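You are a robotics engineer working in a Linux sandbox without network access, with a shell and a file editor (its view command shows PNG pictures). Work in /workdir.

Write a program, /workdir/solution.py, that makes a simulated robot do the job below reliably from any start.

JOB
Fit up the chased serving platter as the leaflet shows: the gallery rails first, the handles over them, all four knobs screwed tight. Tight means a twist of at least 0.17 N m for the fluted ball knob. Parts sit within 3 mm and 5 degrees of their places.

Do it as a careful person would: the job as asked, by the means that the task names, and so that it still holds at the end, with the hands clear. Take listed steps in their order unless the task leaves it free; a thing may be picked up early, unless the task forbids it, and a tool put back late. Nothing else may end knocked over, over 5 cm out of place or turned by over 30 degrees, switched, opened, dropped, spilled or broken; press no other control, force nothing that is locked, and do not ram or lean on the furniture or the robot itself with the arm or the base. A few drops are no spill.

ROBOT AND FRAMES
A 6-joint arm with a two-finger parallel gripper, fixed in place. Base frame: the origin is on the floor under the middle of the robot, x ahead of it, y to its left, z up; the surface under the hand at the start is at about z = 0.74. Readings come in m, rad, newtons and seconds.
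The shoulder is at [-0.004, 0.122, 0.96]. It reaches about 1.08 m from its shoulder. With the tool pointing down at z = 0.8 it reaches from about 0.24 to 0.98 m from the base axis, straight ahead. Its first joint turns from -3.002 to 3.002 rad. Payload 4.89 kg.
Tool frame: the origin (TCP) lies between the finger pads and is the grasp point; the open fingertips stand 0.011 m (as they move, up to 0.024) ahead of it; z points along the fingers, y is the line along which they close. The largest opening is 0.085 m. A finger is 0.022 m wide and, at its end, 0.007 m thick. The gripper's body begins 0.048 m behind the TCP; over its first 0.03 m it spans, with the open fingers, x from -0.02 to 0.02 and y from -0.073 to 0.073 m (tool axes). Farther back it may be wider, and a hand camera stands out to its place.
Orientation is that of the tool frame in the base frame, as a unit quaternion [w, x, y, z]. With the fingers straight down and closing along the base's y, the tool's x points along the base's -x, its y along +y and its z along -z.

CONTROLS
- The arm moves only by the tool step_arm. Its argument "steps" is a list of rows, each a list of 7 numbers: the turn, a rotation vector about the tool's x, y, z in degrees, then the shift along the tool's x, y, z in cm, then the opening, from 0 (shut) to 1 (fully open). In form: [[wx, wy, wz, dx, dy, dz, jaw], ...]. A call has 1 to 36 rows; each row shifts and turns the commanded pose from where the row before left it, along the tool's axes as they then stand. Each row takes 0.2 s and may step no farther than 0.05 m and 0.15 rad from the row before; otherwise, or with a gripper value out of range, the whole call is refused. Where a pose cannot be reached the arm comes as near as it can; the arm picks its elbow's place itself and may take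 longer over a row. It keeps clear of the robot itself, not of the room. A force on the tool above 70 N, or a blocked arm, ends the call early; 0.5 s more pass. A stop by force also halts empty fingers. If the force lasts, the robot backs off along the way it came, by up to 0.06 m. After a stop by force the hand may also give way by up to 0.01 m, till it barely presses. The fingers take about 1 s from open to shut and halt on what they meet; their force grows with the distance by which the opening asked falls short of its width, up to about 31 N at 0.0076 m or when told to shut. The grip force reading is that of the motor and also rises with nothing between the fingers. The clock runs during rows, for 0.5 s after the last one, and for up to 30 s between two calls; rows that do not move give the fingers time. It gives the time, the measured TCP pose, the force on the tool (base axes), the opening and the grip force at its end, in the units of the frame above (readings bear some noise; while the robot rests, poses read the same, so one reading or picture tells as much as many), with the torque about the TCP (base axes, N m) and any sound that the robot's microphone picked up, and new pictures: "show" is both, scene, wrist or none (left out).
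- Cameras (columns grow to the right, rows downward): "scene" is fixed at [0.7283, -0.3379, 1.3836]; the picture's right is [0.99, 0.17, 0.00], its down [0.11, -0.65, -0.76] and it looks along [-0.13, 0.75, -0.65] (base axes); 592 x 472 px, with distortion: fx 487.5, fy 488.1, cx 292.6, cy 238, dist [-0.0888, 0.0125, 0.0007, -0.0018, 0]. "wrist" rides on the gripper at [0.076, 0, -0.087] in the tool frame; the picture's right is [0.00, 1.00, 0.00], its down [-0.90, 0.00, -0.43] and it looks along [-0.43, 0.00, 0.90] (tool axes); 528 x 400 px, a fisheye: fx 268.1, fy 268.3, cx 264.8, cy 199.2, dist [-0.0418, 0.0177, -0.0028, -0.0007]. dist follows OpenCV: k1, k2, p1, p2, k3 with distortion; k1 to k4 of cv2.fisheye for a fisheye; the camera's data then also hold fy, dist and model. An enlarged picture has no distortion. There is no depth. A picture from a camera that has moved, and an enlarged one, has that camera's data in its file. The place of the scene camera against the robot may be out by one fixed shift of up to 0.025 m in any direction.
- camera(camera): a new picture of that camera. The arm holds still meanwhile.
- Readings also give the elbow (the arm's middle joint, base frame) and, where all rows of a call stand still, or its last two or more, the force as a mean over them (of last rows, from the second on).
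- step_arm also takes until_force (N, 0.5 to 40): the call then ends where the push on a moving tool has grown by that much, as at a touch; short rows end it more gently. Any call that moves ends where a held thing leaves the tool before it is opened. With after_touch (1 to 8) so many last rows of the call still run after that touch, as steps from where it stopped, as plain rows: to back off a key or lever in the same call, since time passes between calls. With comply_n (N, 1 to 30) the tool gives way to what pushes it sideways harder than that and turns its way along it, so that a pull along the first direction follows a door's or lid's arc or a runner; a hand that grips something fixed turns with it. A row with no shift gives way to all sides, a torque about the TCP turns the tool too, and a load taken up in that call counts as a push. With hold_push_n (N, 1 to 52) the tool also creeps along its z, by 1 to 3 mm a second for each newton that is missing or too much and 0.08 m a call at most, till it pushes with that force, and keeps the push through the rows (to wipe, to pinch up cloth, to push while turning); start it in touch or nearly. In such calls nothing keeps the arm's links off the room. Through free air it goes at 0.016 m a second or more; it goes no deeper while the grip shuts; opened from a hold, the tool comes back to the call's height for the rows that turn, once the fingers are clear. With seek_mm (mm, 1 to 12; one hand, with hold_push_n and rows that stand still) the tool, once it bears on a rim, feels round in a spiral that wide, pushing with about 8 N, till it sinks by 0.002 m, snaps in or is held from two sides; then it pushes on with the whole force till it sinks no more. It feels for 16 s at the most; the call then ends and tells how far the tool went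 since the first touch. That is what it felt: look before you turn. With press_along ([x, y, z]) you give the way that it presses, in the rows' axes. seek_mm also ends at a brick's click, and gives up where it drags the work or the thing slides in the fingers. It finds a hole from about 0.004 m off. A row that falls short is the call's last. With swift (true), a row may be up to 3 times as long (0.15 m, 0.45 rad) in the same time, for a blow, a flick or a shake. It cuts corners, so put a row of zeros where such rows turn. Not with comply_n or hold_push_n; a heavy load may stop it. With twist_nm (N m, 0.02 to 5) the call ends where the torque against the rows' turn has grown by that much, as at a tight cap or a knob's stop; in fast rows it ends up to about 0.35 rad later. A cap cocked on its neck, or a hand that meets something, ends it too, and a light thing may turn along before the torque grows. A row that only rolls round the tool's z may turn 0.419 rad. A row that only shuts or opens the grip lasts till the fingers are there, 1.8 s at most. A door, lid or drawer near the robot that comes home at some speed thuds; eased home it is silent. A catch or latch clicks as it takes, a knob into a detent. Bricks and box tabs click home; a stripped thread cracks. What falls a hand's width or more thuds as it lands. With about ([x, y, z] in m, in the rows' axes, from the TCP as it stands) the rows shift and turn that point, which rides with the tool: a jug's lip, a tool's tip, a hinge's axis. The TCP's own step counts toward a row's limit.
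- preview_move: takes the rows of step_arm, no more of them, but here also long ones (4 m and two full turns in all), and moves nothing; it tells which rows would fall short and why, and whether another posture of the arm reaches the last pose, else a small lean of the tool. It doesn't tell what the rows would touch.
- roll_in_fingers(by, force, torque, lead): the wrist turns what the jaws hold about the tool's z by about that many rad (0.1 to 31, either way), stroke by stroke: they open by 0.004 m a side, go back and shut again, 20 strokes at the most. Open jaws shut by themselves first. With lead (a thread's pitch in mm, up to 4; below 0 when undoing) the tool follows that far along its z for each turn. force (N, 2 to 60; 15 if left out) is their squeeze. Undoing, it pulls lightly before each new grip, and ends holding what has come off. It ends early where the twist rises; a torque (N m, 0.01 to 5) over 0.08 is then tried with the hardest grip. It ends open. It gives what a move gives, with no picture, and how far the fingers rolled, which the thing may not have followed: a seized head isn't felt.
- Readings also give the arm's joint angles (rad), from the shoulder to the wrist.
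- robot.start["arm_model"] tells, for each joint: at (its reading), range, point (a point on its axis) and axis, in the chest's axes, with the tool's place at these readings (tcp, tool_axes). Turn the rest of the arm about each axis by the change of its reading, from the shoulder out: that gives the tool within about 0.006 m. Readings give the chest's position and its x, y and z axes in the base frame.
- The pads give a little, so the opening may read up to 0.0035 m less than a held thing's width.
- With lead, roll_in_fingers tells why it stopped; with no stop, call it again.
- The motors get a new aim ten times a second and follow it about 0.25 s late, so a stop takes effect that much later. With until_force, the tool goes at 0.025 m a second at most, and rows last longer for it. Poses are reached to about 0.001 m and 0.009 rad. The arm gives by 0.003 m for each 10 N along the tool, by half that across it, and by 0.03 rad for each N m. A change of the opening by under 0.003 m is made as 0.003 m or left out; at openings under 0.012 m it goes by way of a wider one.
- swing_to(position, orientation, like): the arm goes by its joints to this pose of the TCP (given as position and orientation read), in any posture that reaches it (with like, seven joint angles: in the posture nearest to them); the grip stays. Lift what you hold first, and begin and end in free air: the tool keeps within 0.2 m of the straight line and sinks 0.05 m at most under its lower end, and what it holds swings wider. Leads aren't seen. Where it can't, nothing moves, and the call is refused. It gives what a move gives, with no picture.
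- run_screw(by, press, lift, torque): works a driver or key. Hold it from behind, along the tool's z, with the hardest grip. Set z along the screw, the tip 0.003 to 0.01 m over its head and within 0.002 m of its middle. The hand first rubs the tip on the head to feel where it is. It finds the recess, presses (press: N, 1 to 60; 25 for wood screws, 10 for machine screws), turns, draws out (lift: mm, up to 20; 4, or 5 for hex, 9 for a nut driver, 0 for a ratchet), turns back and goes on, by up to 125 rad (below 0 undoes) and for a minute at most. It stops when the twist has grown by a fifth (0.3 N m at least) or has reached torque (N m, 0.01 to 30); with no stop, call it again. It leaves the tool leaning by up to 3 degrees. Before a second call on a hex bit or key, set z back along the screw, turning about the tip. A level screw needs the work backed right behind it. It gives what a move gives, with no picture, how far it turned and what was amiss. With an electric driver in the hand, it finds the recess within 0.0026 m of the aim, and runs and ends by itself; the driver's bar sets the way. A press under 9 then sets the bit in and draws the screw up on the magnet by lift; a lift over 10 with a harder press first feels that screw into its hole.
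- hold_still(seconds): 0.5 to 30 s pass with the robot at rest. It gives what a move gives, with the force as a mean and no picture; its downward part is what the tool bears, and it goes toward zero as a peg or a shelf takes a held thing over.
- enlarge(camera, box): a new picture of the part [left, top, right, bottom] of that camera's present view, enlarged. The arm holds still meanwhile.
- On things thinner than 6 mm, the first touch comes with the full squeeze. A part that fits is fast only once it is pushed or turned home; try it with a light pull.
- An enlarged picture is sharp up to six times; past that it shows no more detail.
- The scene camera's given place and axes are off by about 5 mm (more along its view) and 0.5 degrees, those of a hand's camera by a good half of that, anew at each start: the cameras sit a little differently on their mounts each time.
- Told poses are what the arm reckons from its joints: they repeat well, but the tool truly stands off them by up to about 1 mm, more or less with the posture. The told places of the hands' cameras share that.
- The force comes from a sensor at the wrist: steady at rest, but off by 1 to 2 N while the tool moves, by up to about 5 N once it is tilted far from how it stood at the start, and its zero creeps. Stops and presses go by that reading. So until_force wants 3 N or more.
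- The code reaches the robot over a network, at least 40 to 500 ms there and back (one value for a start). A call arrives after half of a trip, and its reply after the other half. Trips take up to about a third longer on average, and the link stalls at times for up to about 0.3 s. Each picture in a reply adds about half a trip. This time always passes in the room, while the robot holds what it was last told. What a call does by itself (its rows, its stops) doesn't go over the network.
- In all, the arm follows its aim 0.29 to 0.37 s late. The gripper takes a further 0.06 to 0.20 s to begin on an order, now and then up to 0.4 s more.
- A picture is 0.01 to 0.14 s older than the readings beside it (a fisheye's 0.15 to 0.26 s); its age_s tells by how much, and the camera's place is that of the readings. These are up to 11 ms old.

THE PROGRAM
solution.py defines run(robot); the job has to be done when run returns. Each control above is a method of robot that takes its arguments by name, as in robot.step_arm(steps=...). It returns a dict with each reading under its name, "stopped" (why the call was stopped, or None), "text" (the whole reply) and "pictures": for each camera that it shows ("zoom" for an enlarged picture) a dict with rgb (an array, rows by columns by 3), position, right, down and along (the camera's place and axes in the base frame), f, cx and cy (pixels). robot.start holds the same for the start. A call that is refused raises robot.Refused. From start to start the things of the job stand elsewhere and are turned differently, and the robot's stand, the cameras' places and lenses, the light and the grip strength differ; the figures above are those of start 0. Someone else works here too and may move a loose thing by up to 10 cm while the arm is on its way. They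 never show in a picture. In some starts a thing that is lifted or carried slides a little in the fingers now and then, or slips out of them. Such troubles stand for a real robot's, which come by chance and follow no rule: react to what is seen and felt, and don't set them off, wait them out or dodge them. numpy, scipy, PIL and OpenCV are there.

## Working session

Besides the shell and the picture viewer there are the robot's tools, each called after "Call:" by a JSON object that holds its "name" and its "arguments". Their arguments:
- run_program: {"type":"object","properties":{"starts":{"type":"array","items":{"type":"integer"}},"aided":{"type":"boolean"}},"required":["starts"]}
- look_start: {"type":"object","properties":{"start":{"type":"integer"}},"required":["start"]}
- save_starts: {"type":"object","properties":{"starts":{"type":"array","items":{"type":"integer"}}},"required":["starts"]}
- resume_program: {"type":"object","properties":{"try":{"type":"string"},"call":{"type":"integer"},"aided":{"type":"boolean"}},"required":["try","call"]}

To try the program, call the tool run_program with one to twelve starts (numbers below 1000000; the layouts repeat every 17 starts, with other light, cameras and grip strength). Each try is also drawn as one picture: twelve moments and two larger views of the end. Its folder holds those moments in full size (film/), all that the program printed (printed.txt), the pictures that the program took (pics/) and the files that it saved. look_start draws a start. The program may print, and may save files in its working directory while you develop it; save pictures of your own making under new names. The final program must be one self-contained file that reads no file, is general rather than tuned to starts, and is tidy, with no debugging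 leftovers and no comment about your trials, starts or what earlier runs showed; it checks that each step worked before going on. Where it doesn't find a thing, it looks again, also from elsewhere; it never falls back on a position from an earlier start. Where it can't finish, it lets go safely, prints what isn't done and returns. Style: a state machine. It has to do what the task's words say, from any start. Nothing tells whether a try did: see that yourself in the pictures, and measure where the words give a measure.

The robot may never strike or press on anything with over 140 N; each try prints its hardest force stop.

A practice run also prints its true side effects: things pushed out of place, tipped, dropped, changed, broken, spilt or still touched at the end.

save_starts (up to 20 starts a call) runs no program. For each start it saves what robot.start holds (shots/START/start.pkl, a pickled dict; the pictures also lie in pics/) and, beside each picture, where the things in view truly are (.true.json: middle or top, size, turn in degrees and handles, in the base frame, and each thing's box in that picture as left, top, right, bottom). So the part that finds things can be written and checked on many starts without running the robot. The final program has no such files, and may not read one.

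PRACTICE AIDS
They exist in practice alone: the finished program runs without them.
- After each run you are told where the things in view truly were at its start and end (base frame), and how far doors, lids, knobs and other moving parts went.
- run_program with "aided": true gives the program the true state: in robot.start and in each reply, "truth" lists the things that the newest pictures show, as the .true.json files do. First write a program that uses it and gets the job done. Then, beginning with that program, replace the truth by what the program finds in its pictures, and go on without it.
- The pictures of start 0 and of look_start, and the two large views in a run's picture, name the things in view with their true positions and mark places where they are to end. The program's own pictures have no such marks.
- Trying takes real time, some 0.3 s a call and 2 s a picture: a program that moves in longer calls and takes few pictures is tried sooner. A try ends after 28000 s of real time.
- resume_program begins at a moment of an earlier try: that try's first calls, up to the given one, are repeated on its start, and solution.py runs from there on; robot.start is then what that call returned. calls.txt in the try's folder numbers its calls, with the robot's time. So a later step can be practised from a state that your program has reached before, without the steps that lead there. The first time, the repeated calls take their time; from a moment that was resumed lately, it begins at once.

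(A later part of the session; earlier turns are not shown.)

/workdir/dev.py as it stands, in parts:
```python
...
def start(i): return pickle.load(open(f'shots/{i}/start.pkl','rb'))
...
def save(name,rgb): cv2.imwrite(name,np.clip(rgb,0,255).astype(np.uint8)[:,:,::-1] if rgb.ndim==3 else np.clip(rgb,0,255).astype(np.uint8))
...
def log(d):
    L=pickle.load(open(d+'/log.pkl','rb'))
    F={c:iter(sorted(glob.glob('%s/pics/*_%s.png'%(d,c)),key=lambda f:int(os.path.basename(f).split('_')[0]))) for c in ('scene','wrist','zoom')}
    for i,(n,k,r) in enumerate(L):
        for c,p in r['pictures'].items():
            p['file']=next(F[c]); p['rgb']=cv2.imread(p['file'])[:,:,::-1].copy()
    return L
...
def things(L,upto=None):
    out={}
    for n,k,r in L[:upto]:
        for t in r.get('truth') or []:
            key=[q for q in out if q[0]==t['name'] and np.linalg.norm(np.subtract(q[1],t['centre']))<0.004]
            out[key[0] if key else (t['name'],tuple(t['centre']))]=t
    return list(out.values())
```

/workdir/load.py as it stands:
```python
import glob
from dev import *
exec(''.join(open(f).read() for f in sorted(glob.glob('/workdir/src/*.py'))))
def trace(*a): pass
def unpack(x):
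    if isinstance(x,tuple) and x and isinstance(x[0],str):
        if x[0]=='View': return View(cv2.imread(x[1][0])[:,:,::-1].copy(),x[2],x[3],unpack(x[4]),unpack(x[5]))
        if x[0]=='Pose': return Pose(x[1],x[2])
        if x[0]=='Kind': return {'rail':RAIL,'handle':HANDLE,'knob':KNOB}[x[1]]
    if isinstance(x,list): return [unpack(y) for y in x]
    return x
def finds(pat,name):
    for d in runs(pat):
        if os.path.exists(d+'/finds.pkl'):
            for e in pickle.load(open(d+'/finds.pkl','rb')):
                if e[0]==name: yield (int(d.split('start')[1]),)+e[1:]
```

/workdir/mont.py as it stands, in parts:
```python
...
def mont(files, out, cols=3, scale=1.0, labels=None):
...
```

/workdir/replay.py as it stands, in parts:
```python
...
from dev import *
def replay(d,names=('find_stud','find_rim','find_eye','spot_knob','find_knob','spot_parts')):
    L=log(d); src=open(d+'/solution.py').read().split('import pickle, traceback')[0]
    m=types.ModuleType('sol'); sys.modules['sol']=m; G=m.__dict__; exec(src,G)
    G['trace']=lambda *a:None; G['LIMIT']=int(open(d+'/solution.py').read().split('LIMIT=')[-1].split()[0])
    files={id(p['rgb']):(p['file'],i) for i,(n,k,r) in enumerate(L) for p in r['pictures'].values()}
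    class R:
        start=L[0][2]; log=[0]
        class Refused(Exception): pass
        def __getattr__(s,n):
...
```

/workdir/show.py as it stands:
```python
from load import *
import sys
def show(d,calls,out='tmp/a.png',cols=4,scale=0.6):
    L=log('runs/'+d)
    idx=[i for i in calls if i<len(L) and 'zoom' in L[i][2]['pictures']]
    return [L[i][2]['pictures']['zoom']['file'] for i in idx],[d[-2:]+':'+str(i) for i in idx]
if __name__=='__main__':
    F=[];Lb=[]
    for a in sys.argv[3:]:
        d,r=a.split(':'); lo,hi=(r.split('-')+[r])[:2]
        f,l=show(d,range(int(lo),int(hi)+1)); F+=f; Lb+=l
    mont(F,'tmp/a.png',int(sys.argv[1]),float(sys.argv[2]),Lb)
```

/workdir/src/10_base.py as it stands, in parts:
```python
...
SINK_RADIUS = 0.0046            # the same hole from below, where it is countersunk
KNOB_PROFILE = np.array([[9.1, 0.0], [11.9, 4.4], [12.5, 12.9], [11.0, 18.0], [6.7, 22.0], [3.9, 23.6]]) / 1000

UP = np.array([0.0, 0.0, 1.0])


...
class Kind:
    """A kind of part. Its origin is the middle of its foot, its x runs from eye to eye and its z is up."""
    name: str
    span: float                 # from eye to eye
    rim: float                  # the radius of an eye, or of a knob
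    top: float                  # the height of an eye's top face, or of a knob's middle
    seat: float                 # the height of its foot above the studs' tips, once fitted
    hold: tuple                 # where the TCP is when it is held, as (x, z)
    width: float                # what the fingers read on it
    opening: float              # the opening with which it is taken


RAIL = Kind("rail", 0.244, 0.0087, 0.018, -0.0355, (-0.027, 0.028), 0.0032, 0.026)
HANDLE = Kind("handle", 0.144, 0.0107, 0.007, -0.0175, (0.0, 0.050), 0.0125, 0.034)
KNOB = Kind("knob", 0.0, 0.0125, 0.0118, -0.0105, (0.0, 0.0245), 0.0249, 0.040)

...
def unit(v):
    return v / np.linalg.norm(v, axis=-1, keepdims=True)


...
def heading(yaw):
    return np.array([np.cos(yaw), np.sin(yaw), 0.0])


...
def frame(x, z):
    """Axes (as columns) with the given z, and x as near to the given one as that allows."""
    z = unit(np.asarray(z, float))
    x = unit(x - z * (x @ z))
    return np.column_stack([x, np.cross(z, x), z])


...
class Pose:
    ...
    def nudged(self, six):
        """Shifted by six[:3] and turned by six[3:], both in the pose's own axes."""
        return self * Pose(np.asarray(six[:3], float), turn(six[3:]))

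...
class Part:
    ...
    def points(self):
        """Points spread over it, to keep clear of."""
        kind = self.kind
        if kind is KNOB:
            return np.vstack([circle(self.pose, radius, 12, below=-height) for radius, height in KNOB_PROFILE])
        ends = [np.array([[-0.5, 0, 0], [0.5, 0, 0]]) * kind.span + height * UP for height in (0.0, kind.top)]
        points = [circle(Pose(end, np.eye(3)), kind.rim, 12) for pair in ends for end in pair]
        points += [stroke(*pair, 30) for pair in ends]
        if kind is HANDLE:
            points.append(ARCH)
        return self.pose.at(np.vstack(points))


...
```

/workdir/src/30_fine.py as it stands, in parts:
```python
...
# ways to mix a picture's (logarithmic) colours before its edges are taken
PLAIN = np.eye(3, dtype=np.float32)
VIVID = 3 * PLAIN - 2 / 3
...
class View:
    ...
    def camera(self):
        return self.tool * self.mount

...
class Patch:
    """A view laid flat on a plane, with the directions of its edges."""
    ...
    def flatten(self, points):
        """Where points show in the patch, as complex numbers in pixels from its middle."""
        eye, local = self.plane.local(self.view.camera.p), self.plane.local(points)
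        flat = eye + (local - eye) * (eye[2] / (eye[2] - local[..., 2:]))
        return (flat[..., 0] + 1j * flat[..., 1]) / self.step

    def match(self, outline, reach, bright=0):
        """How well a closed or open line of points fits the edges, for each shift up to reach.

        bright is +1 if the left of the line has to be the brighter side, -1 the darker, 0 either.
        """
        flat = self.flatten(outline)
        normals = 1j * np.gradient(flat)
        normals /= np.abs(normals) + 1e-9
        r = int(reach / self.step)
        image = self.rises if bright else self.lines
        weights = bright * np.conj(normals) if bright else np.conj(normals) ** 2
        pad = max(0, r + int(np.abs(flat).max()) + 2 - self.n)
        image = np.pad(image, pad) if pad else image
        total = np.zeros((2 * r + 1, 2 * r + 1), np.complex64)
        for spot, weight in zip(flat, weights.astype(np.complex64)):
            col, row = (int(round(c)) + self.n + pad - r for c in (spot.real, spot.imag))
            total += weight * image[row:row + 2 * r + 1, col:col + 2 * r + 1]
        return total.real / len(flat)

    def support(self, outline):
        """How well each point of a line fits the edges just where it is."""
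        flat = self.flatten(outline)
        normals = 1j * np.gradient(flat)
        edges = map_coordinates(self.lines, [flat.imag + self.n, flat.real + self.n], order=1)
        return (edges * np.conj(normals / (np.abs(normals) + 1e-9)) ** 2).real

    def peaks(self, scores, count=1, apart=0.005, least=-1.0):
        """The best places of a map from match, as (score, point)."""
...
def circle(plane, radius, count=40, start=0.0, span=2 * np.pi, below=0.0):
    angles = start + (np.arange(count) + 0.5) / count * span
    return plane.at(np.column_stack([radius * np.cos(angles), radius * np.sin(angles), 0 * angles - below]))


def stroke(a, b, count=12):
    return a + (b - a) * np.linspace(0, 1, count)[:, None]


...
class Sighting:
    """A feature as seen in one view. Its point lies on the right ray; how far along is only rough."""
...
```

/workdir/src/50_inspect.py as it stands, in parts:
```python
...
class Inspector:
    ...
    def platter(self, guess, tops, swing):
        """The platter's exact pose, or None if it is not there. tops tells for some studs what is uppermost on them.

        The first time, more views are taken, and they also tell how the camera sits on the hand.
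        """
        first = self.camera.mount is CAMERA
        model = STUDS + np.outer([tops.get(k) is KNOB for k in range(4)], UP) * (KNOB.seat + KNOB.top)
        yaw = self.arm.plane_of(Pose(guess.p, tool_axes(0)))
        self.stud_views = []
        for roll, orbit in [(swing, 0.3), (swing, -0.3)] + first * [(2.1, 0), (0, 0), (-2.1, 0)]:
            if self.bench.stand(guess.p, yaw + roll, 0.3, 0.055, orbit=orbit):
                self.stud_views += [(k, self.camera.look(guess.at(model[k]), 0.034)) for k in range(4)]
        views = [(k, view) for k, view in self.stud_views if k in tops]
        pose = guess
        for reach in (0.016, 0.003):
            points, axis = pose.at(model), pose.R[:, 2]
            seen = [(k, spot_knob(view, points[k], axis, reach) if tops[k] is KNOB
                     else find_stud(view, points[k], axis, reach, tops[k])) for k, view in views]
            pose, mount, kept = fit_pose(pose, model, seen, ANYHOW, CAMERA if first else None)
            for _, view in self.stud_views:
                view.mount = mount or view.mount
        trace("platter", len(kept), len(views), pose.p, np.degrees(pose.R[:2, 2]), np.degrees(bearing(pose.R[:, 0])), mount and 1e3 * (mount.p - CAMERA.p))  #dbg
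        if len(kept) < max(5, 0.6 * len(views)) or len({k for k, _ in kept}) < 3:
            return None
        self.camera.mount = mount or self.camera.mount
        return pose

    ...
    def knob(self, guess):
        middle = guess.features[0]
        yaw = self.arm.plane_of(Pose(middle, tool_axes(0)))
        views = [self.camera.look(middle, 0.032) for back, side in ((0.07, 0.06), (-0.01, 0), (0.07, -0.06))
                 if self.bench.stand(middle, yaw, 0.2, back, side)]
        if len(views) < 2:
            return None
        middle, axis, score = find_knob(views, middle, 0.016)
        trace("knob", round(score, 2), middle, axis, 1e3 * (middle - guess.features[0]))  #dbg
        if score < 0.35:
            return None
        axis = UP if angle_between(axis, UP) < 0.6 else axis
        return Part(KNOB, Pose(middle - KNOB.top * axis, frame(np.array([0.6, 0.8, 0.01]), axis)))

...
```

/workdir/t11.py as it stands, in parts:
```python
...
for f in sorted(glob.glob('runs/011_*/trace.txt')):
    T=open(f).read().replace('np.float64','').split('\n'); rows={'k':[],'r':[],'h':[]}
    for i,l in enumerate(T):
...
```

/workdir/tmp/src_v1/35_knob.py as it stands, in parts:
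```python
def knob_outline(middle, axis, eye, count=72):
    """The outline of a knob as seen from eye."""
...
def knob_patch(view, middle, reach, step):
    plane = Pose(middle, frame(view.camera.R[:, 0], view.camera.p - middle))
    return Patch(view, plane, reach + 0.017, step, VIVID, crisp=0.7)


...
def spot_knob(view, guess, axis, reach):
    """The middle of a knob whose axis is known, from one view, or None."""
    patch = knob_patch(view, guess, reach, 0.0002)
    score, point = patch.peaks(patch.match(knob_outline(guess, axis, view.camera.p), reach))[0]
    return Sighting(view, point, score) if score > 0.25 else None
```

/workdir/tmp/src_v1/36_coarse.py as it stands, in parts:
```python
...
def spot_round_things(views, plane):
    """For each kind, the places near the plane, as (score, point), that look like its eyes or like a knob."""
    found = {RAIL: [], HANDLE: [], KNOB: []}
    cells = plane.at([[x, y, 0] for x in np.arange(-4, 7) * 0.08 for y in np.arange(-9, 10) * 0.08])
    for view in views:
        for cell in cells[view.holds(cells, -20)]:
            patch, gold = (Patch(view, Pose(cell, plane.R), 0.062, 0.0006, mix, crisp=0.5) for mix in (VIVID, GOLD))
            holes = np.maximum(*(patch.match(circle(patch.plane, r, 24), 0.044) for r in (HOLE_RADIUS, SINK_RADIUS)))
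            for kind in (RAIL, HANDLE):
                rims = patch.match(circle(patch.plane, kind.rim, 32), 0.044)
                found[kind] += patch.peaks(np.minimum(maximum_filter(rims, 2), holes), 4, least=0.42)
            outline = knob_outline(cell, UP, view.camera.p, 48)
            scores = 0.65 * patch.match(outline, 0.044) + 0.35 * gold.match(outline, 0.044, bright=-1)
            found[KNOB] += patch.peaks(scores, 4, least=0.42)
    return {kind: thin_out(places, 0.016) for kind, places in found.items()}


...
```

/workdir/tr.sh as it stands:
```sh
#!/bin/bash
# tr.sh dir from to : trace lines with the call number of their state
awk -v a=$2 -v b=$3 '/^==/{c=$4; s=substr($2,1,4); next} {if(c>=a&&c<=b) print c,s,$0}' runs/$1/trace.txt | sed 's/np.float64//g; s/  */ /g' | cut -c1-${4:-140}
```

```bash
cd /workdir && ./tr.sh 011_start61 0 260 170 | head -50; cat runs/011_start61/printed.txt | head; ls runs/011_start61 runs/011_start61/film
```

```text
2 SURV [('r', 0.78, [0.384, 0.287]), ('r', 0.61, [0.703, 0.266]), ('h', (0.61), [0.734, 0.208]), ('h', (0.55), [0.356, 0.561]), ('k', 0.81, [0.669, 0.102]), ('k', 0.81, [
20 INSP platter 20 20 [0.6464 0.3899 0.7947] [1.5 1.91] 50.228 [ 1.94 2.09 -2.32]
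47 LOCA rail 4 [(0.82, 0.12), (0.88, 0.73), (0.8, 0.08), (0.9, 0.63)] [0.3827 0.2862 0.7388] [-1.59 -0.71 -3.21]
55 GRAS glimpse (0.92, [0.89, 0.13], (-18.4)) 0.0265
55 GRAS grip 0.0032 35.8 [0.2, -0.4, 0.6] [-27.11 -0.22 10.53] False 0
61 PUT_ rest [-27.09 164.12 23.77] [-0.59 0.56 -0.57] 0.4251
61 PUT_ down True [ 0.54 0.35 -1.27] [-1.2, 0.6, 4.2]
65 LOCA rail 0 [None, None, None, None] [0.4239 0.5076 0.7663] [0. 0. 0.]
73 LOCA rail 4 [(0.84, 0.02), (0.91, 0.01), (0.87, 0.02), (0.9, 0.0)] [0.7024 0.2645 0.7503] [-0.95 -1.45 8.33]
81 GRAS glimpse (0.9, [-0.61, -0.49], (1.6)) 0.0265
81 GRAS grip 0.0032 35.8 [0.2, -0.5, 0.1] [-27.37 0.53 27.1 ] True 0
81 GRAS glimpse (0.88, [-0.41, 0.37], (0.2)) 0.0032
88 ALIG check 2 2 [0.98, 0.95] [-0.25 0.21 -0.09] [ 0. -0.01 0. ]
88 ALIG glimpse (0.89, [-0.41, 0.3], (-0.0)) 0.0032
88 ALIG entry [ 0.73 -0.25 -0.19] [-0.01 -0.07 -0.09] [0.0, -0.1, -1.4]
95 SLIP slip False 0.9345 [-0.1, -0.1, -1.8] [-0.01, 0.02, 0.01]
98 INSP platter 8 8 [0.6462 0.3899 0.7947] [1.44 1.83] 50.2286 None
98 INSP on seat 4 [0.45, 0.56, 0.71, 0.78] [[0.2, 0.7, -0.3], [0.2, -0.2, 0.4]]
110 SURV [('r', (0.58), [0.589, 0.434]), ('h', 0.71, [0.355, 0.562]), ('h', 0.7, [0.733, 0.206]), ('k', 0.82, [0.668, 0.102]), ('k', 0.82, [0.513, 0.509]), ('k', 0.78, [0
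142 INSP platter 8 8 [0.6466 0.3899 0.7946] [1.52 1.9 ] 50.2093 None
142 INSP on seat 0 [None, None, None, None] [[0.0, 0.0, 0.0], [-0.0, -0.0, -0.0]]
154 SURV [('h', (0.57), [0.356, 0.562]), ('h', (0.64), [0.734, 0.207]), ('k', 0.81, [0.514, 0.509]), ('k', 0.81, [0.728, 0.047]), ('k', 0.8, [0.668, 0.101]), ('k', 0.73, 
172 INSP platter 8 8 [0.6462 0.3898 0.7945] [1.44 1.78] 50.2149 None
172 INSP on seat 0 [None, None, None, None] [[0.0, 0.0, 0.0], [-0.0, -0.0, -0.0]]
184 SURV [('r', (0.58), [0.589, 0.434]), ('h', 0.7, [0.355, 0.562]), ('h', 0.7, [0.733, 0.207]), ('k', 0.82, [0.668, 0.102]), ('k', 0.82, [0.513, 0.51]), ('k', 0.79, [0.7
216 INSP platter 7 8 [0.6465 0.3898 0.7934] [3.06 1.76] 50.2185 None
216 INSP on seat 0 [None, None, None, None] [[0.0, 0.0, 0.0], [0.0, 0.0, 0.0]]
228 SURV [('h', (0.58), [0.356, 0.562]), ('h', (0.64), [0.734, 0.207]), ('k', 0.81, [0.513, 0.51]), ('k', 0.81, [0.727, 0.047]), ('k', 0.8, [0.667, 0.102]), ('k', 0.73, [
246 INSP platter 8 8 [0.6462 0.39 0.7946] [1.55 1.9 ] 50.2207 None
246 INSP on seat 0 [None, None, None, None] [[-0.0, -0.0, -0.0], [0.0, 0.0, 0.0]]
258 SURV [('r', (0.58), [0.589, 0.434]), ('h', 0.71, [0.355, 0.562]), ('h', 0.7, [0.733, 0.207]), ('k', 0.82, [0.668, 0.102]), ('k', 0.81, [0.513, 0.51]), ('k', 0.79, [0.
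Not fitted: 1 x rail, 2 x handle, 4 x knob
Last trouble: something was not found, or did not go on
runs/011_start61:
calls.txt
film
film.png
finds.pkl
log.pkl
pics
printed.txt
solution.py
trace.txt

runs/011_start61/film:
00_0s.png
01_47s.png
02_76s.png
03_116s.png
04_162s.png
05_248s.png
06_320s.png
07_457s.png
08_652s.png
09_848s.png
10_942s.png
11_1065s.png
```

```bash
cd /workdir && python3 show.py 4 0.6 011_start61:47-72
```

```text
(no output)
```

View /workdir/tmp/a.png

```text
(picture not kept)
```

```bash
cd /workdir && python3 - <<'EOF'
from load import *
L=log('runs/011_start61')
F=[(i,L[i][2]['pictures']['zoom']['file']) for i in range(110,142) if 'zoom' in L[i][2]['pictures']]
mont([f for i,f in F],'tmp/b.png',5,0.5,[str(i) for i,f in F])
for t in things(L[110:142]): print(t)
EOF
```

```text
{'name': 'chased serving platter', 'centre': [0.646, 0.389, 0.77], 'size': [0.28, 0.18, 0.049], 'yaw': 50.0, 'tilt': 2, 'foot_top_z': [0.74, 0.8]}
{'name': 'pierced gallery rail', 'centre': [0.429, 0.504, 0.759], 'size': [0.262, 0.018, 0.018], 'yaw': 48.0, 'tilt': 90, 'foot_top_z': [0.75, 0.768]}
{'name': 'arched scroll handle', 'centre': [0.356, 0.564, 0.775], 'size': [0.022, 0.166, 0.05], 'yaw': -43.0, 'tilt': 0, 'foot_top_z': [0.75, 0.8]}
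{'name': 'pierced gallery rail', 'centre': [0.591, 0.436, 0.768], 'size': [0.262, 0.018, 0.018], 'yaw': 50.0, 'tilt': 2, 'foot_top_z': [0.754, 0.783]}
{'name': 'arched scroll handle', 'centre': [0.735, 0.208, 0.775], 'size': [0.022, 0.166, 0.05], 'yaw': -43.0, 'tilt': 0, 'foot_top_z': [0.75, 0.8]}
{'name': 'fluted ball knob', 'centre': [0.232, 0.602, 0.762], 'size': [0.025, 0.025, 0.024], 'yaw': -34.0, 'tilt': 0, 'foot_top_z': [0.75, 0.773]}
{'name': 'fluted ball knob', 'centre': [0.514, 0.51, 0.762], 'size': [0.025, 0.025, 0.024], 'yaw': -85.0, 'tilt': 0, 'foot_top_z': [0.75, 0.773]}
{'name': 'fluted ball knob', 'centre': [0.729, 0.047, 0.762], 'size': [0.025, 0.025, 0.024], 'yaw': 88.0, 'tilt': 0, 'foot_top_z': [0.75, 0.773]}
{'name': 'fluted ball knob', 'centre': [0.669, 0.102, 0.762], 'size': [0.025, 0.025, 0.024], 'yaw': 100.0, 'tilt': 0, 'foot_top_z': [0.75, 0.773]}
{'name': 'green felt board', 'centre': [0.545, 0.386, 0.745], 'size': [0.76, 0.3, 0.01], 'yaw': -43.0, 'tilt': 0, 'foot_top_z': [0.74, 0.75]}
{'name': 'leaflet', 'centre': [0.861, 0.591, 0.873], 'size': [0.42, 0.193, 0.265], 'yaw': -51.0, 'tilt': 0, 'foot_top_z': [0.74, 1.005]}
```

View /workdir/tmp/b.png

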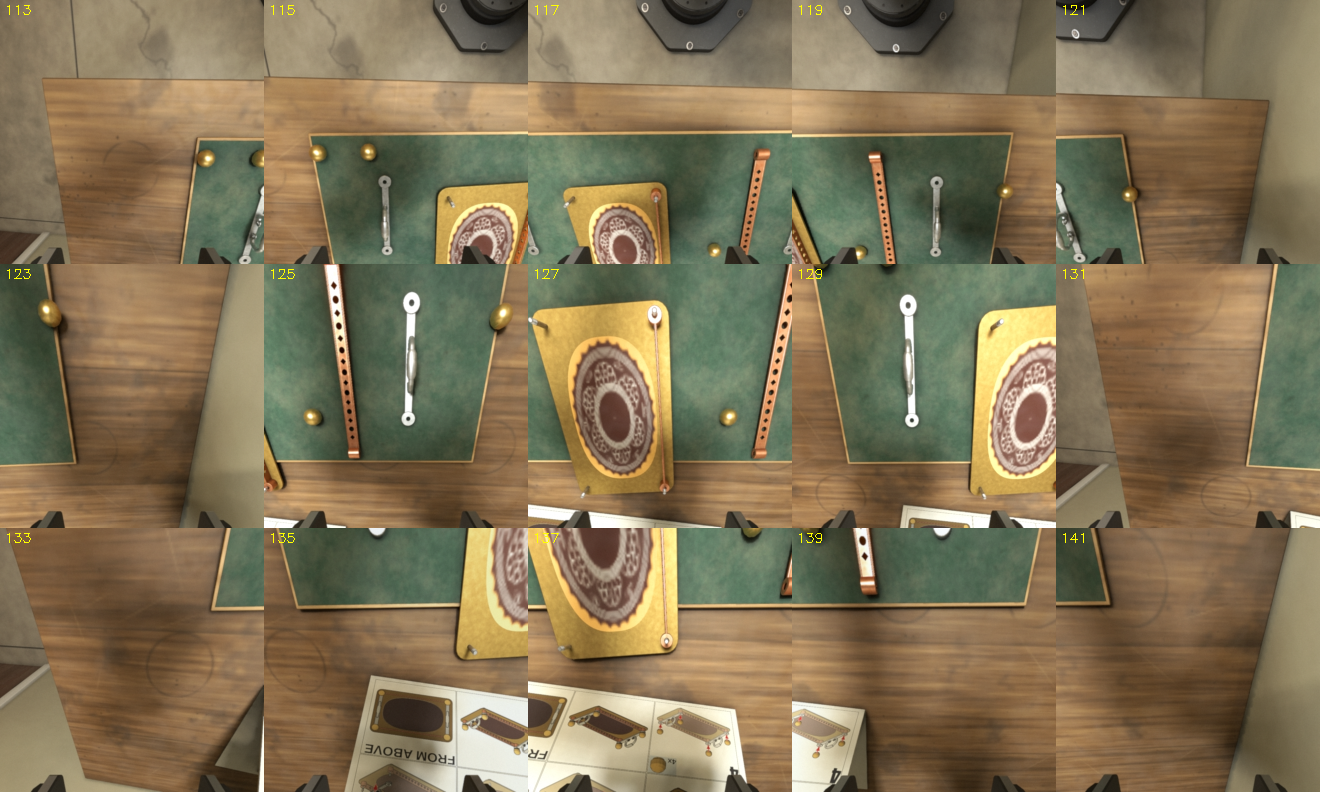

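```bash
cd /workdir && ./tr.sh 011_start52 215 480 150 | grep -v -E "SURV|rest|down" | head -64; python3 - <<'EOF'
from load import *
L=log('runs/011_start52')
print([k for k in L[300][2]])
print({k for n,a,r in L for k in r if 'mean' in k})
EOF
```

```text
218 STAR knob on True 1.8332 [0.4, -0.3, -0.2]
218 STAR first turn 0.4755 None [-3.6, -4.3, 3.4] [-0.01, 0.14, 0.01]
218 STAR pull 0.4412 -0.0788 [-0.2, -0.8, -0.9] [-0.18, -0.77, -0.57]
222 SCRE roll 7.0 4 [ 0.04 -1.19 0.34] 0.8 0.28 
222 SCRE roll 14.0 4 [-0.3 -1.2 2.55] 1.2 0.27 
222 SCRE roll 21.0 4 [-0.35 -0.77 3.24] 0.4 0.28 
222 SCRE roll 28.0 4 [-0.62 -0.8 4.75] 0.7 0.28 
222 SCRE roll 35.0 4 [ 0. -0.53 4.82] 0.4 0.28 
222 SCRE roll 37.8 3 [-0.12 -0.34 7.42] 0.9 -1.84 the twist at the wrist rose to the torque asked for
238 INSP platter 6 6 [0.6328 0.4102 0.7941] [1.83 1.03] -144.9918 None
238 INSP on seat 2 [0.65, 0.57] [[0.1, -0.3, 0.2]]
250 LOCA knob 0.62 [0.3787 0.3538 0.7615] [0.0103 0.0286 0.9995] [-1.79 0.45 1.53]
258 GRAS glimpse (0.66, [0.58, -0.25], (0.1)) 0.0403
258 GRAS grip 0.0248 29.0 [0.2, -0.3, 0.1] [ 0.01 -0.38 24.67] True 0
258 GRAS glimpse (0.53, [0.77, -0.04], (0.2)) 0.0248
265 ALIG check 1 1 [0.97] [ 0.62 -0.32 -0.01] [ 0. -0. 0.02]
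265 ALIG glimpse (0.54, [0.47, -0.31], (0.1)) 0.0248
265 ALIG entry [ 0.98 0.03 -0.55] [-0.1 0.01 -0.03] [0.3, -0.5, -0.9]
271 STAR knob on True 0.6626 [0.0, -0.4, -0.5]
273 ALIG check 1 1 [0.98] [ 0.3 -0.03 -0.01] [ 0. -0. 0.01]
273 ALIG glimpse (0.57, [-0.08, -0.2], (-0.1)) 0.0248
273 ALIG entry [ 0.14 -0.02 -0.14] [0.35 0.06 0.11] [0.4, -0.2, -0.9]
279 STAR knob on True 0.2356 [0.3, 0.5, -0.4]
285 LOCA knob 0.63 [0.5928 0.1847 0.7612] [ 0.0558 -0.0308 0.998 ] [ 0.49 0.44 -0.26]
293 GRAS glimpse (0.68, [0.58, -0.07], (0.2)) 0.0403
293 GRAS grip 0.0248 28.4 [0.3, 0.2, 1.7] [-0.15 -0.11 24.43] True 0
293 GRAS glimpse (0.55, [1.15, 0.05], (0.4)) 0.0248
300 ALIG check 1 1 [0.97] [-0.05 -0.1 0. ] [-0. 0. -0.]
300 ALIG glimpse (0.52, [0.38, 0.17], (0.6)) 0.0248
300 ALIG entry [-0.11 0.46 0.49] [ 0.06 -0.05 0.2 ] [0.7, -0.6, -0.6]
306 STAR knob on True 0.6143 [0.1, -0.6, 0.2]
308 ALIG check 1 1 [0.97] [ 0.03 0.16 -0. ] [ 0. -0. -0.]
308 ALIG glimpse (0.58, [0.46, -0.09], (-0.3)) 0.0248
308 ALIG entry [-0.69 -0.19 -0.49] [ 0.04 0.29 -0.27] [0.4, -0.5, -0.8]
314 STAR knob on True 1.1211 [0.1, -0.5, -0.8]
320 LOCA knob 0.61 [0.5925 0.1827 0.7615] [0.0006 0.0496 0.9988] [0.03 0.56 0.1 ]
328 GRAS glimpse (0.68, [0.51, -0.19], (-0.2)) 0.0403
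328 GRAS grip 0.0248 29.0 [0.1, -0.5, 0.2] [ 0.15 -0.97 24.33] True 0
328 GRAS glimpse (0.58, [0.41, -0.15], (0.0)) 0.0248
335 ALIG check 1 1 [0.98] [ 0.4 0.07 -0.01] [ 0. -0. 0.01]
335 ALIG glimpse (0.56, [0.32, -0.14], (-0.1)) 0.0248
335 ALIG entry [-0.33 -0.44 -0.5 ] [-0.04 0.13 0.09] [0.2, -0.1, -0.2]
341 STAR knob on True 0.6098 [0.2, -0.2, 0.3]
343 ALIG check 1 1 [0.97] [ 0.05 0.19 -0. ] [ 0. -0. -0.]
343 ALIG glimpse (0.58, [-0.18, -0.21], (-0.1)) 0.0248
343 ALIG entry [-0. -0.39 -0.5 ] [-0.02 -0.1 0.09] [0.5, -0.1, -0.4]
349 STAR knob on True 0.4089 [0.2, -0.4, 0.0]
355 LOCA knob 0.62 [0.594 0.1842 0.7611] [ 0.0476 -0.0259 0.9985] [ 0.42 0.45 -0.56]
363 GRAS glimpse (0.66, [0.27, -0.43], (-0.1)) 0.0403
363 GRAS grip 0.0248 28.4 [-1.6, -0.9, 4.8] [ 0.17 0.26 24.49] True 0
363 GRAS glimpse (0.58, [0.81, -0.04], (-0.0)) 0.0248
370 ALIG check 1 1 [0.96] [-0.04 -0.25 0.01] [-0. 0. 0.]
370 ALIG glimpse (0.51, [0.32, -0.26], (0.2)) 0.0248
370 ALIG entry [-0.17 0.39 -0.26] [ 0.06 0.14 -0.03] [0.4, -0.4, -0.5]
376 STAR knob on True 1.0626 [0.9, -0.3, -0.1]
378 ALIG check 1 1 [0.97] [-0.01 0.16 -0. ] [ 0. -0. -0.]
378 ALIG glimpse (0.54, [-0.0, -0.18], (-0.2)) 0.0248
378 ALIG entry [-0.7475 -0.3664 0.7441] [-0.03 -0.1 -0.03] [0.5, 0.0, -0.1]
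384 STAR knob on True 3.5898 [1.0, 0.3, -2.7]
384 STAR first turn 3.8997 None [-0.4, -1.3, -3.2] [0.05, -0.01, 0.02]
384 STAR pull 7.7838 3.5904 [-0.7, -2.8, -7.8] [-0.85, -2.26, -7.14]
388 SCRE roll 7.0 4 [ 1.05 0.31 -0.05] 0.6 0.27 
388 SCRE roll 14.0 4 [1.59 0.85 2.62] 0.7 0.27 
388 SCRE roll 21.0 4 [0.18 0.05 2.88] 0.2 0.26 
['stopped', 'text', 'clock', 'position', 'orientation', 'ft_force', 'moment', 'width', 'finger_force', 'joint angles', 'elbow', "joints allow a turn about the tool's z of", 'chest position', 'chest axes', 'truth', 'pictures']
{'mean force'}
```

```bash
cd /workdir && cat > t16.py <<'EOF'
from load import *
tiles=[]
for st,caller,call,args,res in finds('011_*','find_knob'):
    views,guess,reach=unpack(args)
    if res[1][2]>0.97 and res[0][2]<0.7635 and res[2]>0.55 and res[0][2]>0.755: continue
    row=[]
    for v in views:
        p=knob_patch(v,res[0],0.0,0.00026); row.append(np.clip(p.rgb*1.2,0,255).astype(np.uint8))
    while len(row)<3: row.append(row[0]*0)
    im=np.hstack(row).copy(); cv2.putText(im,f'{st}:{call} s{res[2]:.2f} tilt{np.degrees(np.arccos(res[1][2])):.0f} z{res[0][2]:.4f}',(2,12),0,0.42,(255,255,0)); tiles.append(im)
print(len(tiles))
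while len(tiles)%3: tiles.append(tiles[0]*0)
save('tmp/a.png',np.vstack([np.hstack(tiles[i:i+3]) for i in range(0,len(tiles),3)]))
EOF
python3 t16.py
```

```text
18
```

View /workdir/tmp/a.png

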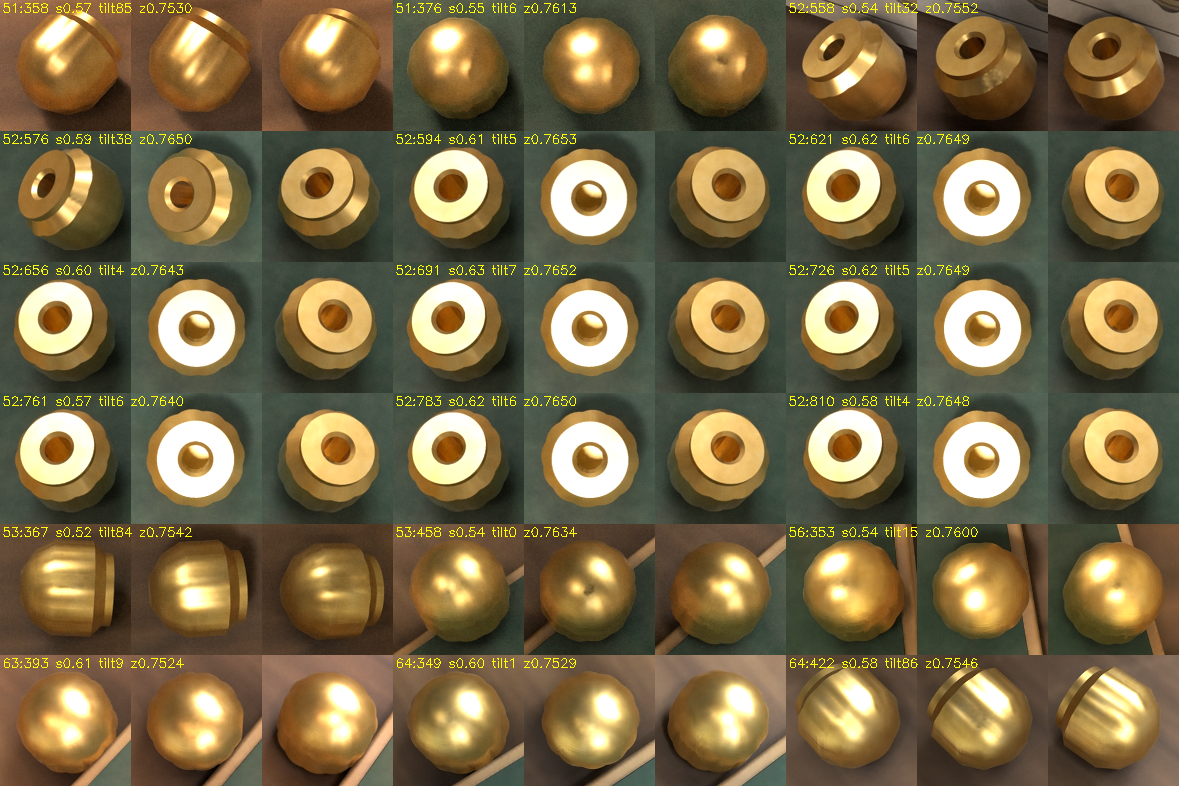

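```bash
cd /workdir && python3 - <<'EOF'
import re
s=open('src/10_base.py').read()
s=s.replace('''KNOB_PROFILE = np.array([[9.1, 0.0], [11.9, 4.4], [12.5, 12.9], [11.0, 18.0], [6.7, 22.0], [3.9, 23.6]]) / 1000

UP = np.array([0.0, 0.0, 1.0])
''','''BORE_RADIUS = 0.0039            # the mouth of the hole in a knob's foot

UP = np.array([0.0, 0.0, 1.0])
ASKEW = np.array([0.6, 0.8, 0.01])      # a direction that nothing is likely to lie along
''')
s=s.replace('''    opening: float              # the opening with which it is taken
''','''    opening: float              # the opening with which it is taken
    profile: tuple              # of an eye, or of a knob, as (radius, height) in millimetres
''')
s=s.replace('0.0032, 0.026)','0.0032, 0.026, ((8.7, 0), (8.7, 18)))').replace('0.0125, 0.034)','0.0125, 0.034, ((10.7, 0), (10.7, 7)))')
s=s.replace('0.0249, 0.040)','0.0249, 0.040,\n            ((9.1, 0), (11.9, 4.4), (12.5, 12.9), (11.0, 18.0), (6.7, 22.0), (3.9, 23.6)))')
s=s.replace('''        if kind is KNOB:
            return np.vstack([circle(self.pose, radius, 12, below=-height) for radius, height in KNOB_PROFILE])
        ends = [np.array([[-0.5, 0, 0], [0.5, 0, 0]]) * kind.span + height * UP for height in (0.0, kind.top)]
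        points = [circle(Pose(end, np.eye(3)), kind.rim, 12) for pair in ends for end in pair]
        points += [stroke(*pair, 30) for pair in ends]
''','''        ends = np.array([[-0.5, 0, 0], [0.5, 0, 0]]) * kind.span
        points = [circle(Pose(end, np.eye(3)), radius, 12, below=-height)
                  for end in ends for radius, height in np.divide(kind.profile, 1000)]
        points += [stroke(*ends + height * UP, 30) for height in (0.0, kind.top)]
''')
open('src/10_base.py','w').write(s)
open('src/35_knob.py','w').write('''

def outline(kind, feature, axis, eye, count=72):
    """The outline of a knob, or of the round end of a bar, as seen from eye."""
    sides = frame(np.cross(feature - eye, ASKEW), feature - eye)
    ways = circle(Pose(np.zeros(3), sides), 1.0, 96)
    along = ways @ axis
    across = ways - along[:, None] * axis
    radii, heights = (np.divide(kind.profile, 1000) - [0, kind.top]).T
    ring = np.argmax(np.outer(along, heights) + np.outer(np.linalg.norm(across, axis=1), radii), axis=1)
    corners = heights[ring, None] * axis + radii[ring, None] * unit(across + 1e-9)
    corners = np.vstack([corners, corners[:1]])
    run = np.append(0, np.cumsum(np.linalg.norm(np.diff(corners @ sides[:, :2], axis=0), axis=1)))
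    stops = np.arange(count) * run[-1] / count
    return feature + np.column_stack([np.interp(stops, run, c) for c in corners.T])


def facing_patch(view, middle, reach, step):
    plane = Pose(middle, frame(view.camera.R[:, 0], view.camera.p - middle))
    return Patch(view, plane, reach + 0.017, step, VIVID, crisp=0.7)


def find_outline(view, kind, guess, axis, reach):
    """A knob or the end of a bar, by its outline in one view, or None. Its axis has to be known."""
    patch = facing_patch(view, guess, reach, 0.0002)
    score, point = patch.peaks(patch.match(outline(kind, guess, axis, view.camera.p), reach))[0]
    return Sighting(view, point, score) if score > 0.25 else None


def meet(origins, rays, guess):
    """The point nearest to all rays; along a lone ray, the one nearest to guess."""
    across = [np.eye(3) - np.outer(ray, ray) for ray in rays]
    return np.linalg.solve(sum(across) + 1e-5 * np.eye(3), sum(a @ o for a, o in zip(across, origins)) + 1e-5 * guess)


def rate_knob(patch, middle, axis, reach=0.0):
    """How well a knob fits just there, or for each shift up to reach. Where its foot shows, that counts too."""
    def rate(line):
        return patch.match(line, reach) if reach else patch.support(line).mean()

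    score = rate(outline(KNOB, middle, axis, patch.view.camera.p))
    if axis @ unit(middle - patch.view.camera.p) < 0.3:
        return score
    foot = Pose(middle - KNOB.top * axis, frame(ASKEW, axis))
    rings = (rate(circle(foot, KNOB.profile[0][0] / 1000)) + rate(circle(foot, BORE_RADIUS))) / 2
    return score + 0.5 * ((maximum_filter(rings, int(0.003 / patch.step)) if reach else rings) - 0.35)


def find_knob(views, guess, reach):
    """A knob's middle, its axis (foot to top) and the match, from two or more views of it."""
    axes = [heading(yaw) * np.sin(tilt) + UP * np.cos(tilt) for tilt in np.linspace(0, np.pi, 11)
            for yaw in np.linspace(0, 2 * np.pi, 1 + int(18 * np.sin(tilt)), endpoint=False)]
    middle, origins = guess, [view.camera.p for view in views]
    for reach, step in ((reach, 0.0005), (0.0025, 0.00025)):
        patches = [facing_patch(view, middle, reach, step) for view in views]
        trials = [[patch.peaks(rate_knob(patch, middle, axis, reach))[0] for patch in patches] for axis in axes]
        ranks = np.argsort([-sum(score for score, _ in trial) for trial in trials])
        places = [meet(origins, [unit(point - o) for (_, point), o in zip(trials[k], origins)], middle) for k in ranks[:3]]
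        middle = places[0]
    patches = [facing_patch(view, middle, 0.002, 0.00016) for view in views]

    def refine(start):
        def pose(x):
            return start.nudged([*x[:3] * 0.0004, *x[3:] * 0.08, 0])

        def misfit(x):
            return -np.mean([rate_knob(patch, pose(x).p, pose(x).R[:, 2]) for patch in patches])

        best = minimize(misfit, np.zeros(5), method="Nelder-Mead",
                        options={"initial_simplex": np.vstack([np.zeros(5), np.eye(5)]), "xatol": 0.05, "maxfev": 250})
        return pose(best.x).p, pose(best.x).R[:, 2], -best.fun

    return max((refine(Pose(place, frame(ASKEW, axes[k]))) for k, place in zip(ranks, places)), key=lambda found: found[2])
''')
for f in ('src/36_coarse.py','src/50_inspect.py'):
    s=open(f).read()
    s=s.replace("outline = knob_outline(cell, UP, view.camera.p, 48)","ball = outline(KNOB, cell, UP, view.camera.p, 48)").replace("patch.match(outline, 0.044) + 0.35 * gold.match(outline,","patch.match(ball, 0.044) + 0.35 * gold.match(ball,")
    s=s.replace("spot_knob(view, ","find_outline(view, KNOB, ").replace("np.array([0.6, 0.8, 0.01])","ASKEW")
    open(f,'w').write(s)
s=open('src/30_fine.py').read()
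s=s.replace("def match(self, outline, reach","def match(self, line, reach").replace("self.flatten(outline)","self.flatten(line)").replace("def support(self, outline)","def support(self, line)")
open('src/30_fine.py','w').write(s)
EOF
cat > t17.py <<'EOF'
from load import *
import sys,time
for k,(st,caller,call,args,res) in enumerate(finds('011_*','find_knob')):
    if k%2!=int(sys.argv[1]): continue
    views,guess,reach=unpack(args)
    t=time.time(); r=find_knob(views,guess,reach)
    print(st,call,'old %.2f %3.0f %.4f'%(res[2],np.degrees(np.arccos(res[1][2])),res[0][2]),'new %.2f %3.0f %.4f d=%.1f'%(r[2],np.degrees(np.arccos(r[1][2])),r[0][2],1e3*np.linalg.norm((r[0]-res[0])[:2])),'%.1fs'%(time.time()-t))
EOF
(OMP_NUM_THREADS=1 python3 t17.py 0 > tmp/o0 & OMP_NUM_THREADS=1 python3 t17.py 1 > tmp/o1; wait); sort -n -k1 -k2 tmp/o0 tmp/o1 | awk '($5>9||$9>9||$11!~/d=0.[0-3]/)'; cat tmp/o0 tmp/o1 | wc -l
```

```text
51 358 old 0.57  85 0.7530 new 0.57  85 0.7530 d=0.0 1.0s
52 558 old 0.54  32 0.7552 new 0.54 149 0.7519 d=1.4 1.0s
52 576 old 0.59  38 0.7650 new 0.56 142 0.7623 d=1.8 1.2s
52 656 old 0.60   4 0.7643 new 0.49 178 0.7617 d=0.6 1.3s
52 726 old 0.62   5 0.7649 new 0.60  18 0.7650 d=0.5 1.3s
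52 761 old 0.57   6 0.7640 new 0.49 177 0.7618 d=0.5 1.2s
52 783 old 0.62   6 0.7650 new 0.58  17 0.7653 d=0.3 1.1s
52 810 old 0.58   4 0.7648 new 0.52  17 0.7648 d=0.5 1.1s
53 367 old 0.52  84 0.7542 new 0.51  84 0.7544 d=0.0 1.1s
55 275 old 0.66   4 0.7620 new 0.62  16 0.7618 d=0.4 1.0s
55 390 old 0.61  12 0.7613 new 0.61   8 0.7612 d=0.0 1.0s
56 353 old 0.54  15 0.7600 new 0.54  18 0.7600 d=0.1 0.9s
59 203 old 0.66   2 0.7620 new 0.62  13 0.7623 d=0.1 1.1s
59 371 old 0.69   5 0.7618 new 0.65  12 0.7619 d=0.1 1.1s
59 417 old 0.68   5 0.7614 new 0.64  15 0.7616 d=0.2 1.1s
63 393 old 0.61   9 0.7524 new 0.61  10 0.7521 d=0.1 1.0s
64 422 old 0.58  86 0.7546 new 0.58  87 0.7546 d=0.0 1.1s
82
```

```bash
cd /workdir && cat > t18.py <<'EOF'
from load import *
tiles=[]
for st,caller,call,args,res in finds('011_start52','find_knob'):
    if call not in (558,576,656,761): continue
    views,guess,reach=unpack(args)
    m,ax,sc=find_knob(views,guess,reach); row=[]
    for v in views:
        p=facing_patch(v,m,0.0,0.00011); im=np.clip(p.rgb,0,255).astype(np.uint8).copy()
        foot = Pose(m - KNOB.top * ax, frame(ASKEW, ax))
        q=facing_patch(v,m,0.002,0.00016)
        print(call,'%.2f'%q.support(outline(KNOB,m,ax,v.camera.p)).mean(),[round(q.support(circle(foot,r/1000)).mean(),2) for r in (2.5,3,3.3,3.6,3.9,4.2,4.5,8,8.3,8.6,8.9,9.2,9.5)])
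        for line in (outline(KNOB,m,ax,v.camera.p),circle(foot,0.0091),circle(foot,BORE_RADIUS,16)):
            for z in p.flatten(line): cv2.circle(im,(int(p.n+z.real),int(p.n+z.imag)),1,(0,0,255),-1)
        row.append(im)
    tiles.append(np.vstack(row))
save('tmp/a.png',np.hstack(tiles))
EOF
python3 t18.py | sed 's/np.float64//g; s/np.float32//g'
```

```text
558 0.50 [(-0.13), (-0.12), (-0.09), (0.03), (0.31), (0.53), (0.55), (0.05), (0.13), (0.28), (0.45), (0.58), (0.52)]
558 0.51 [(0.2), (0.07), (0.05), (0.12), (0.31), (0.41), (0.32), (-0.0), (0.02), (0.14), (0.45), (0.57), (0.43)]
558 0.53 [(0.17), (0.22), (0.2), (0.29), (0.23), (0.29), (0.38), (-0.01), (-0.01), (0.04), (0.25), (0.51), (0.5)]
576 0.57 [(-0.15), (0.02), (0.16), (0.23), (0.21), (0.09), (-0.01), (0.07), (0.16), (0.27), (0.37), (0.42), (0.37)]
576 0.62 [(-0.0), (0.01), (0.14), (0.18), (0.15), (0.11), (0.12), (0.02), (0.12), (0.26), (0.31), (0.3), (0.26)]
576 0.60 [(0.05), (-0.06), (-0.05), (0.07), (0.21), (0.17), (0.15), (-0.01), (-0.0), (0.03), (0.2), (0.38), (0.42)]
656 0.49 [(0.12), (0.35), (0.29), (0.46), (0.57), (0.41), (0.31), (0.01), (0.01), (0.02), (0.19), (0.35), (0.37)]
656 0.41 [(0.04), (0.01), (0.08), (0.26), (0.54), (0.53), (0.4), (0.01), (0.01), (0.02), (0.17), (0.37), (0.43)]
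656 0.50 [(0.28), (0.16), (0.15), (0.22), (0.4), (0.41), (0.3), (0.01), (-0.0), (0.03), (0.2), (0.29), (0.27)]
761 0.46 [(0.23), (0.11), (0.13), (0.33), (0.47), (0.48), (0.36), (0.02), (0.02), (0.03), (0.2), (0.39), (0.38)]
761 0.39 [(0.03), (0.12), (0.19), (0.37), (0.51), (0.36), (0.32), (-0.0), (0.0), (0.04), (0.23), (0.38), (0.34)]
761 0.55 [(0.33), (0.14), (0.1), (0.19), (0.38), (0.38), (0.33), (0.01), (0.01), (0.01), (0.17), (0.34), (0.36)]
```

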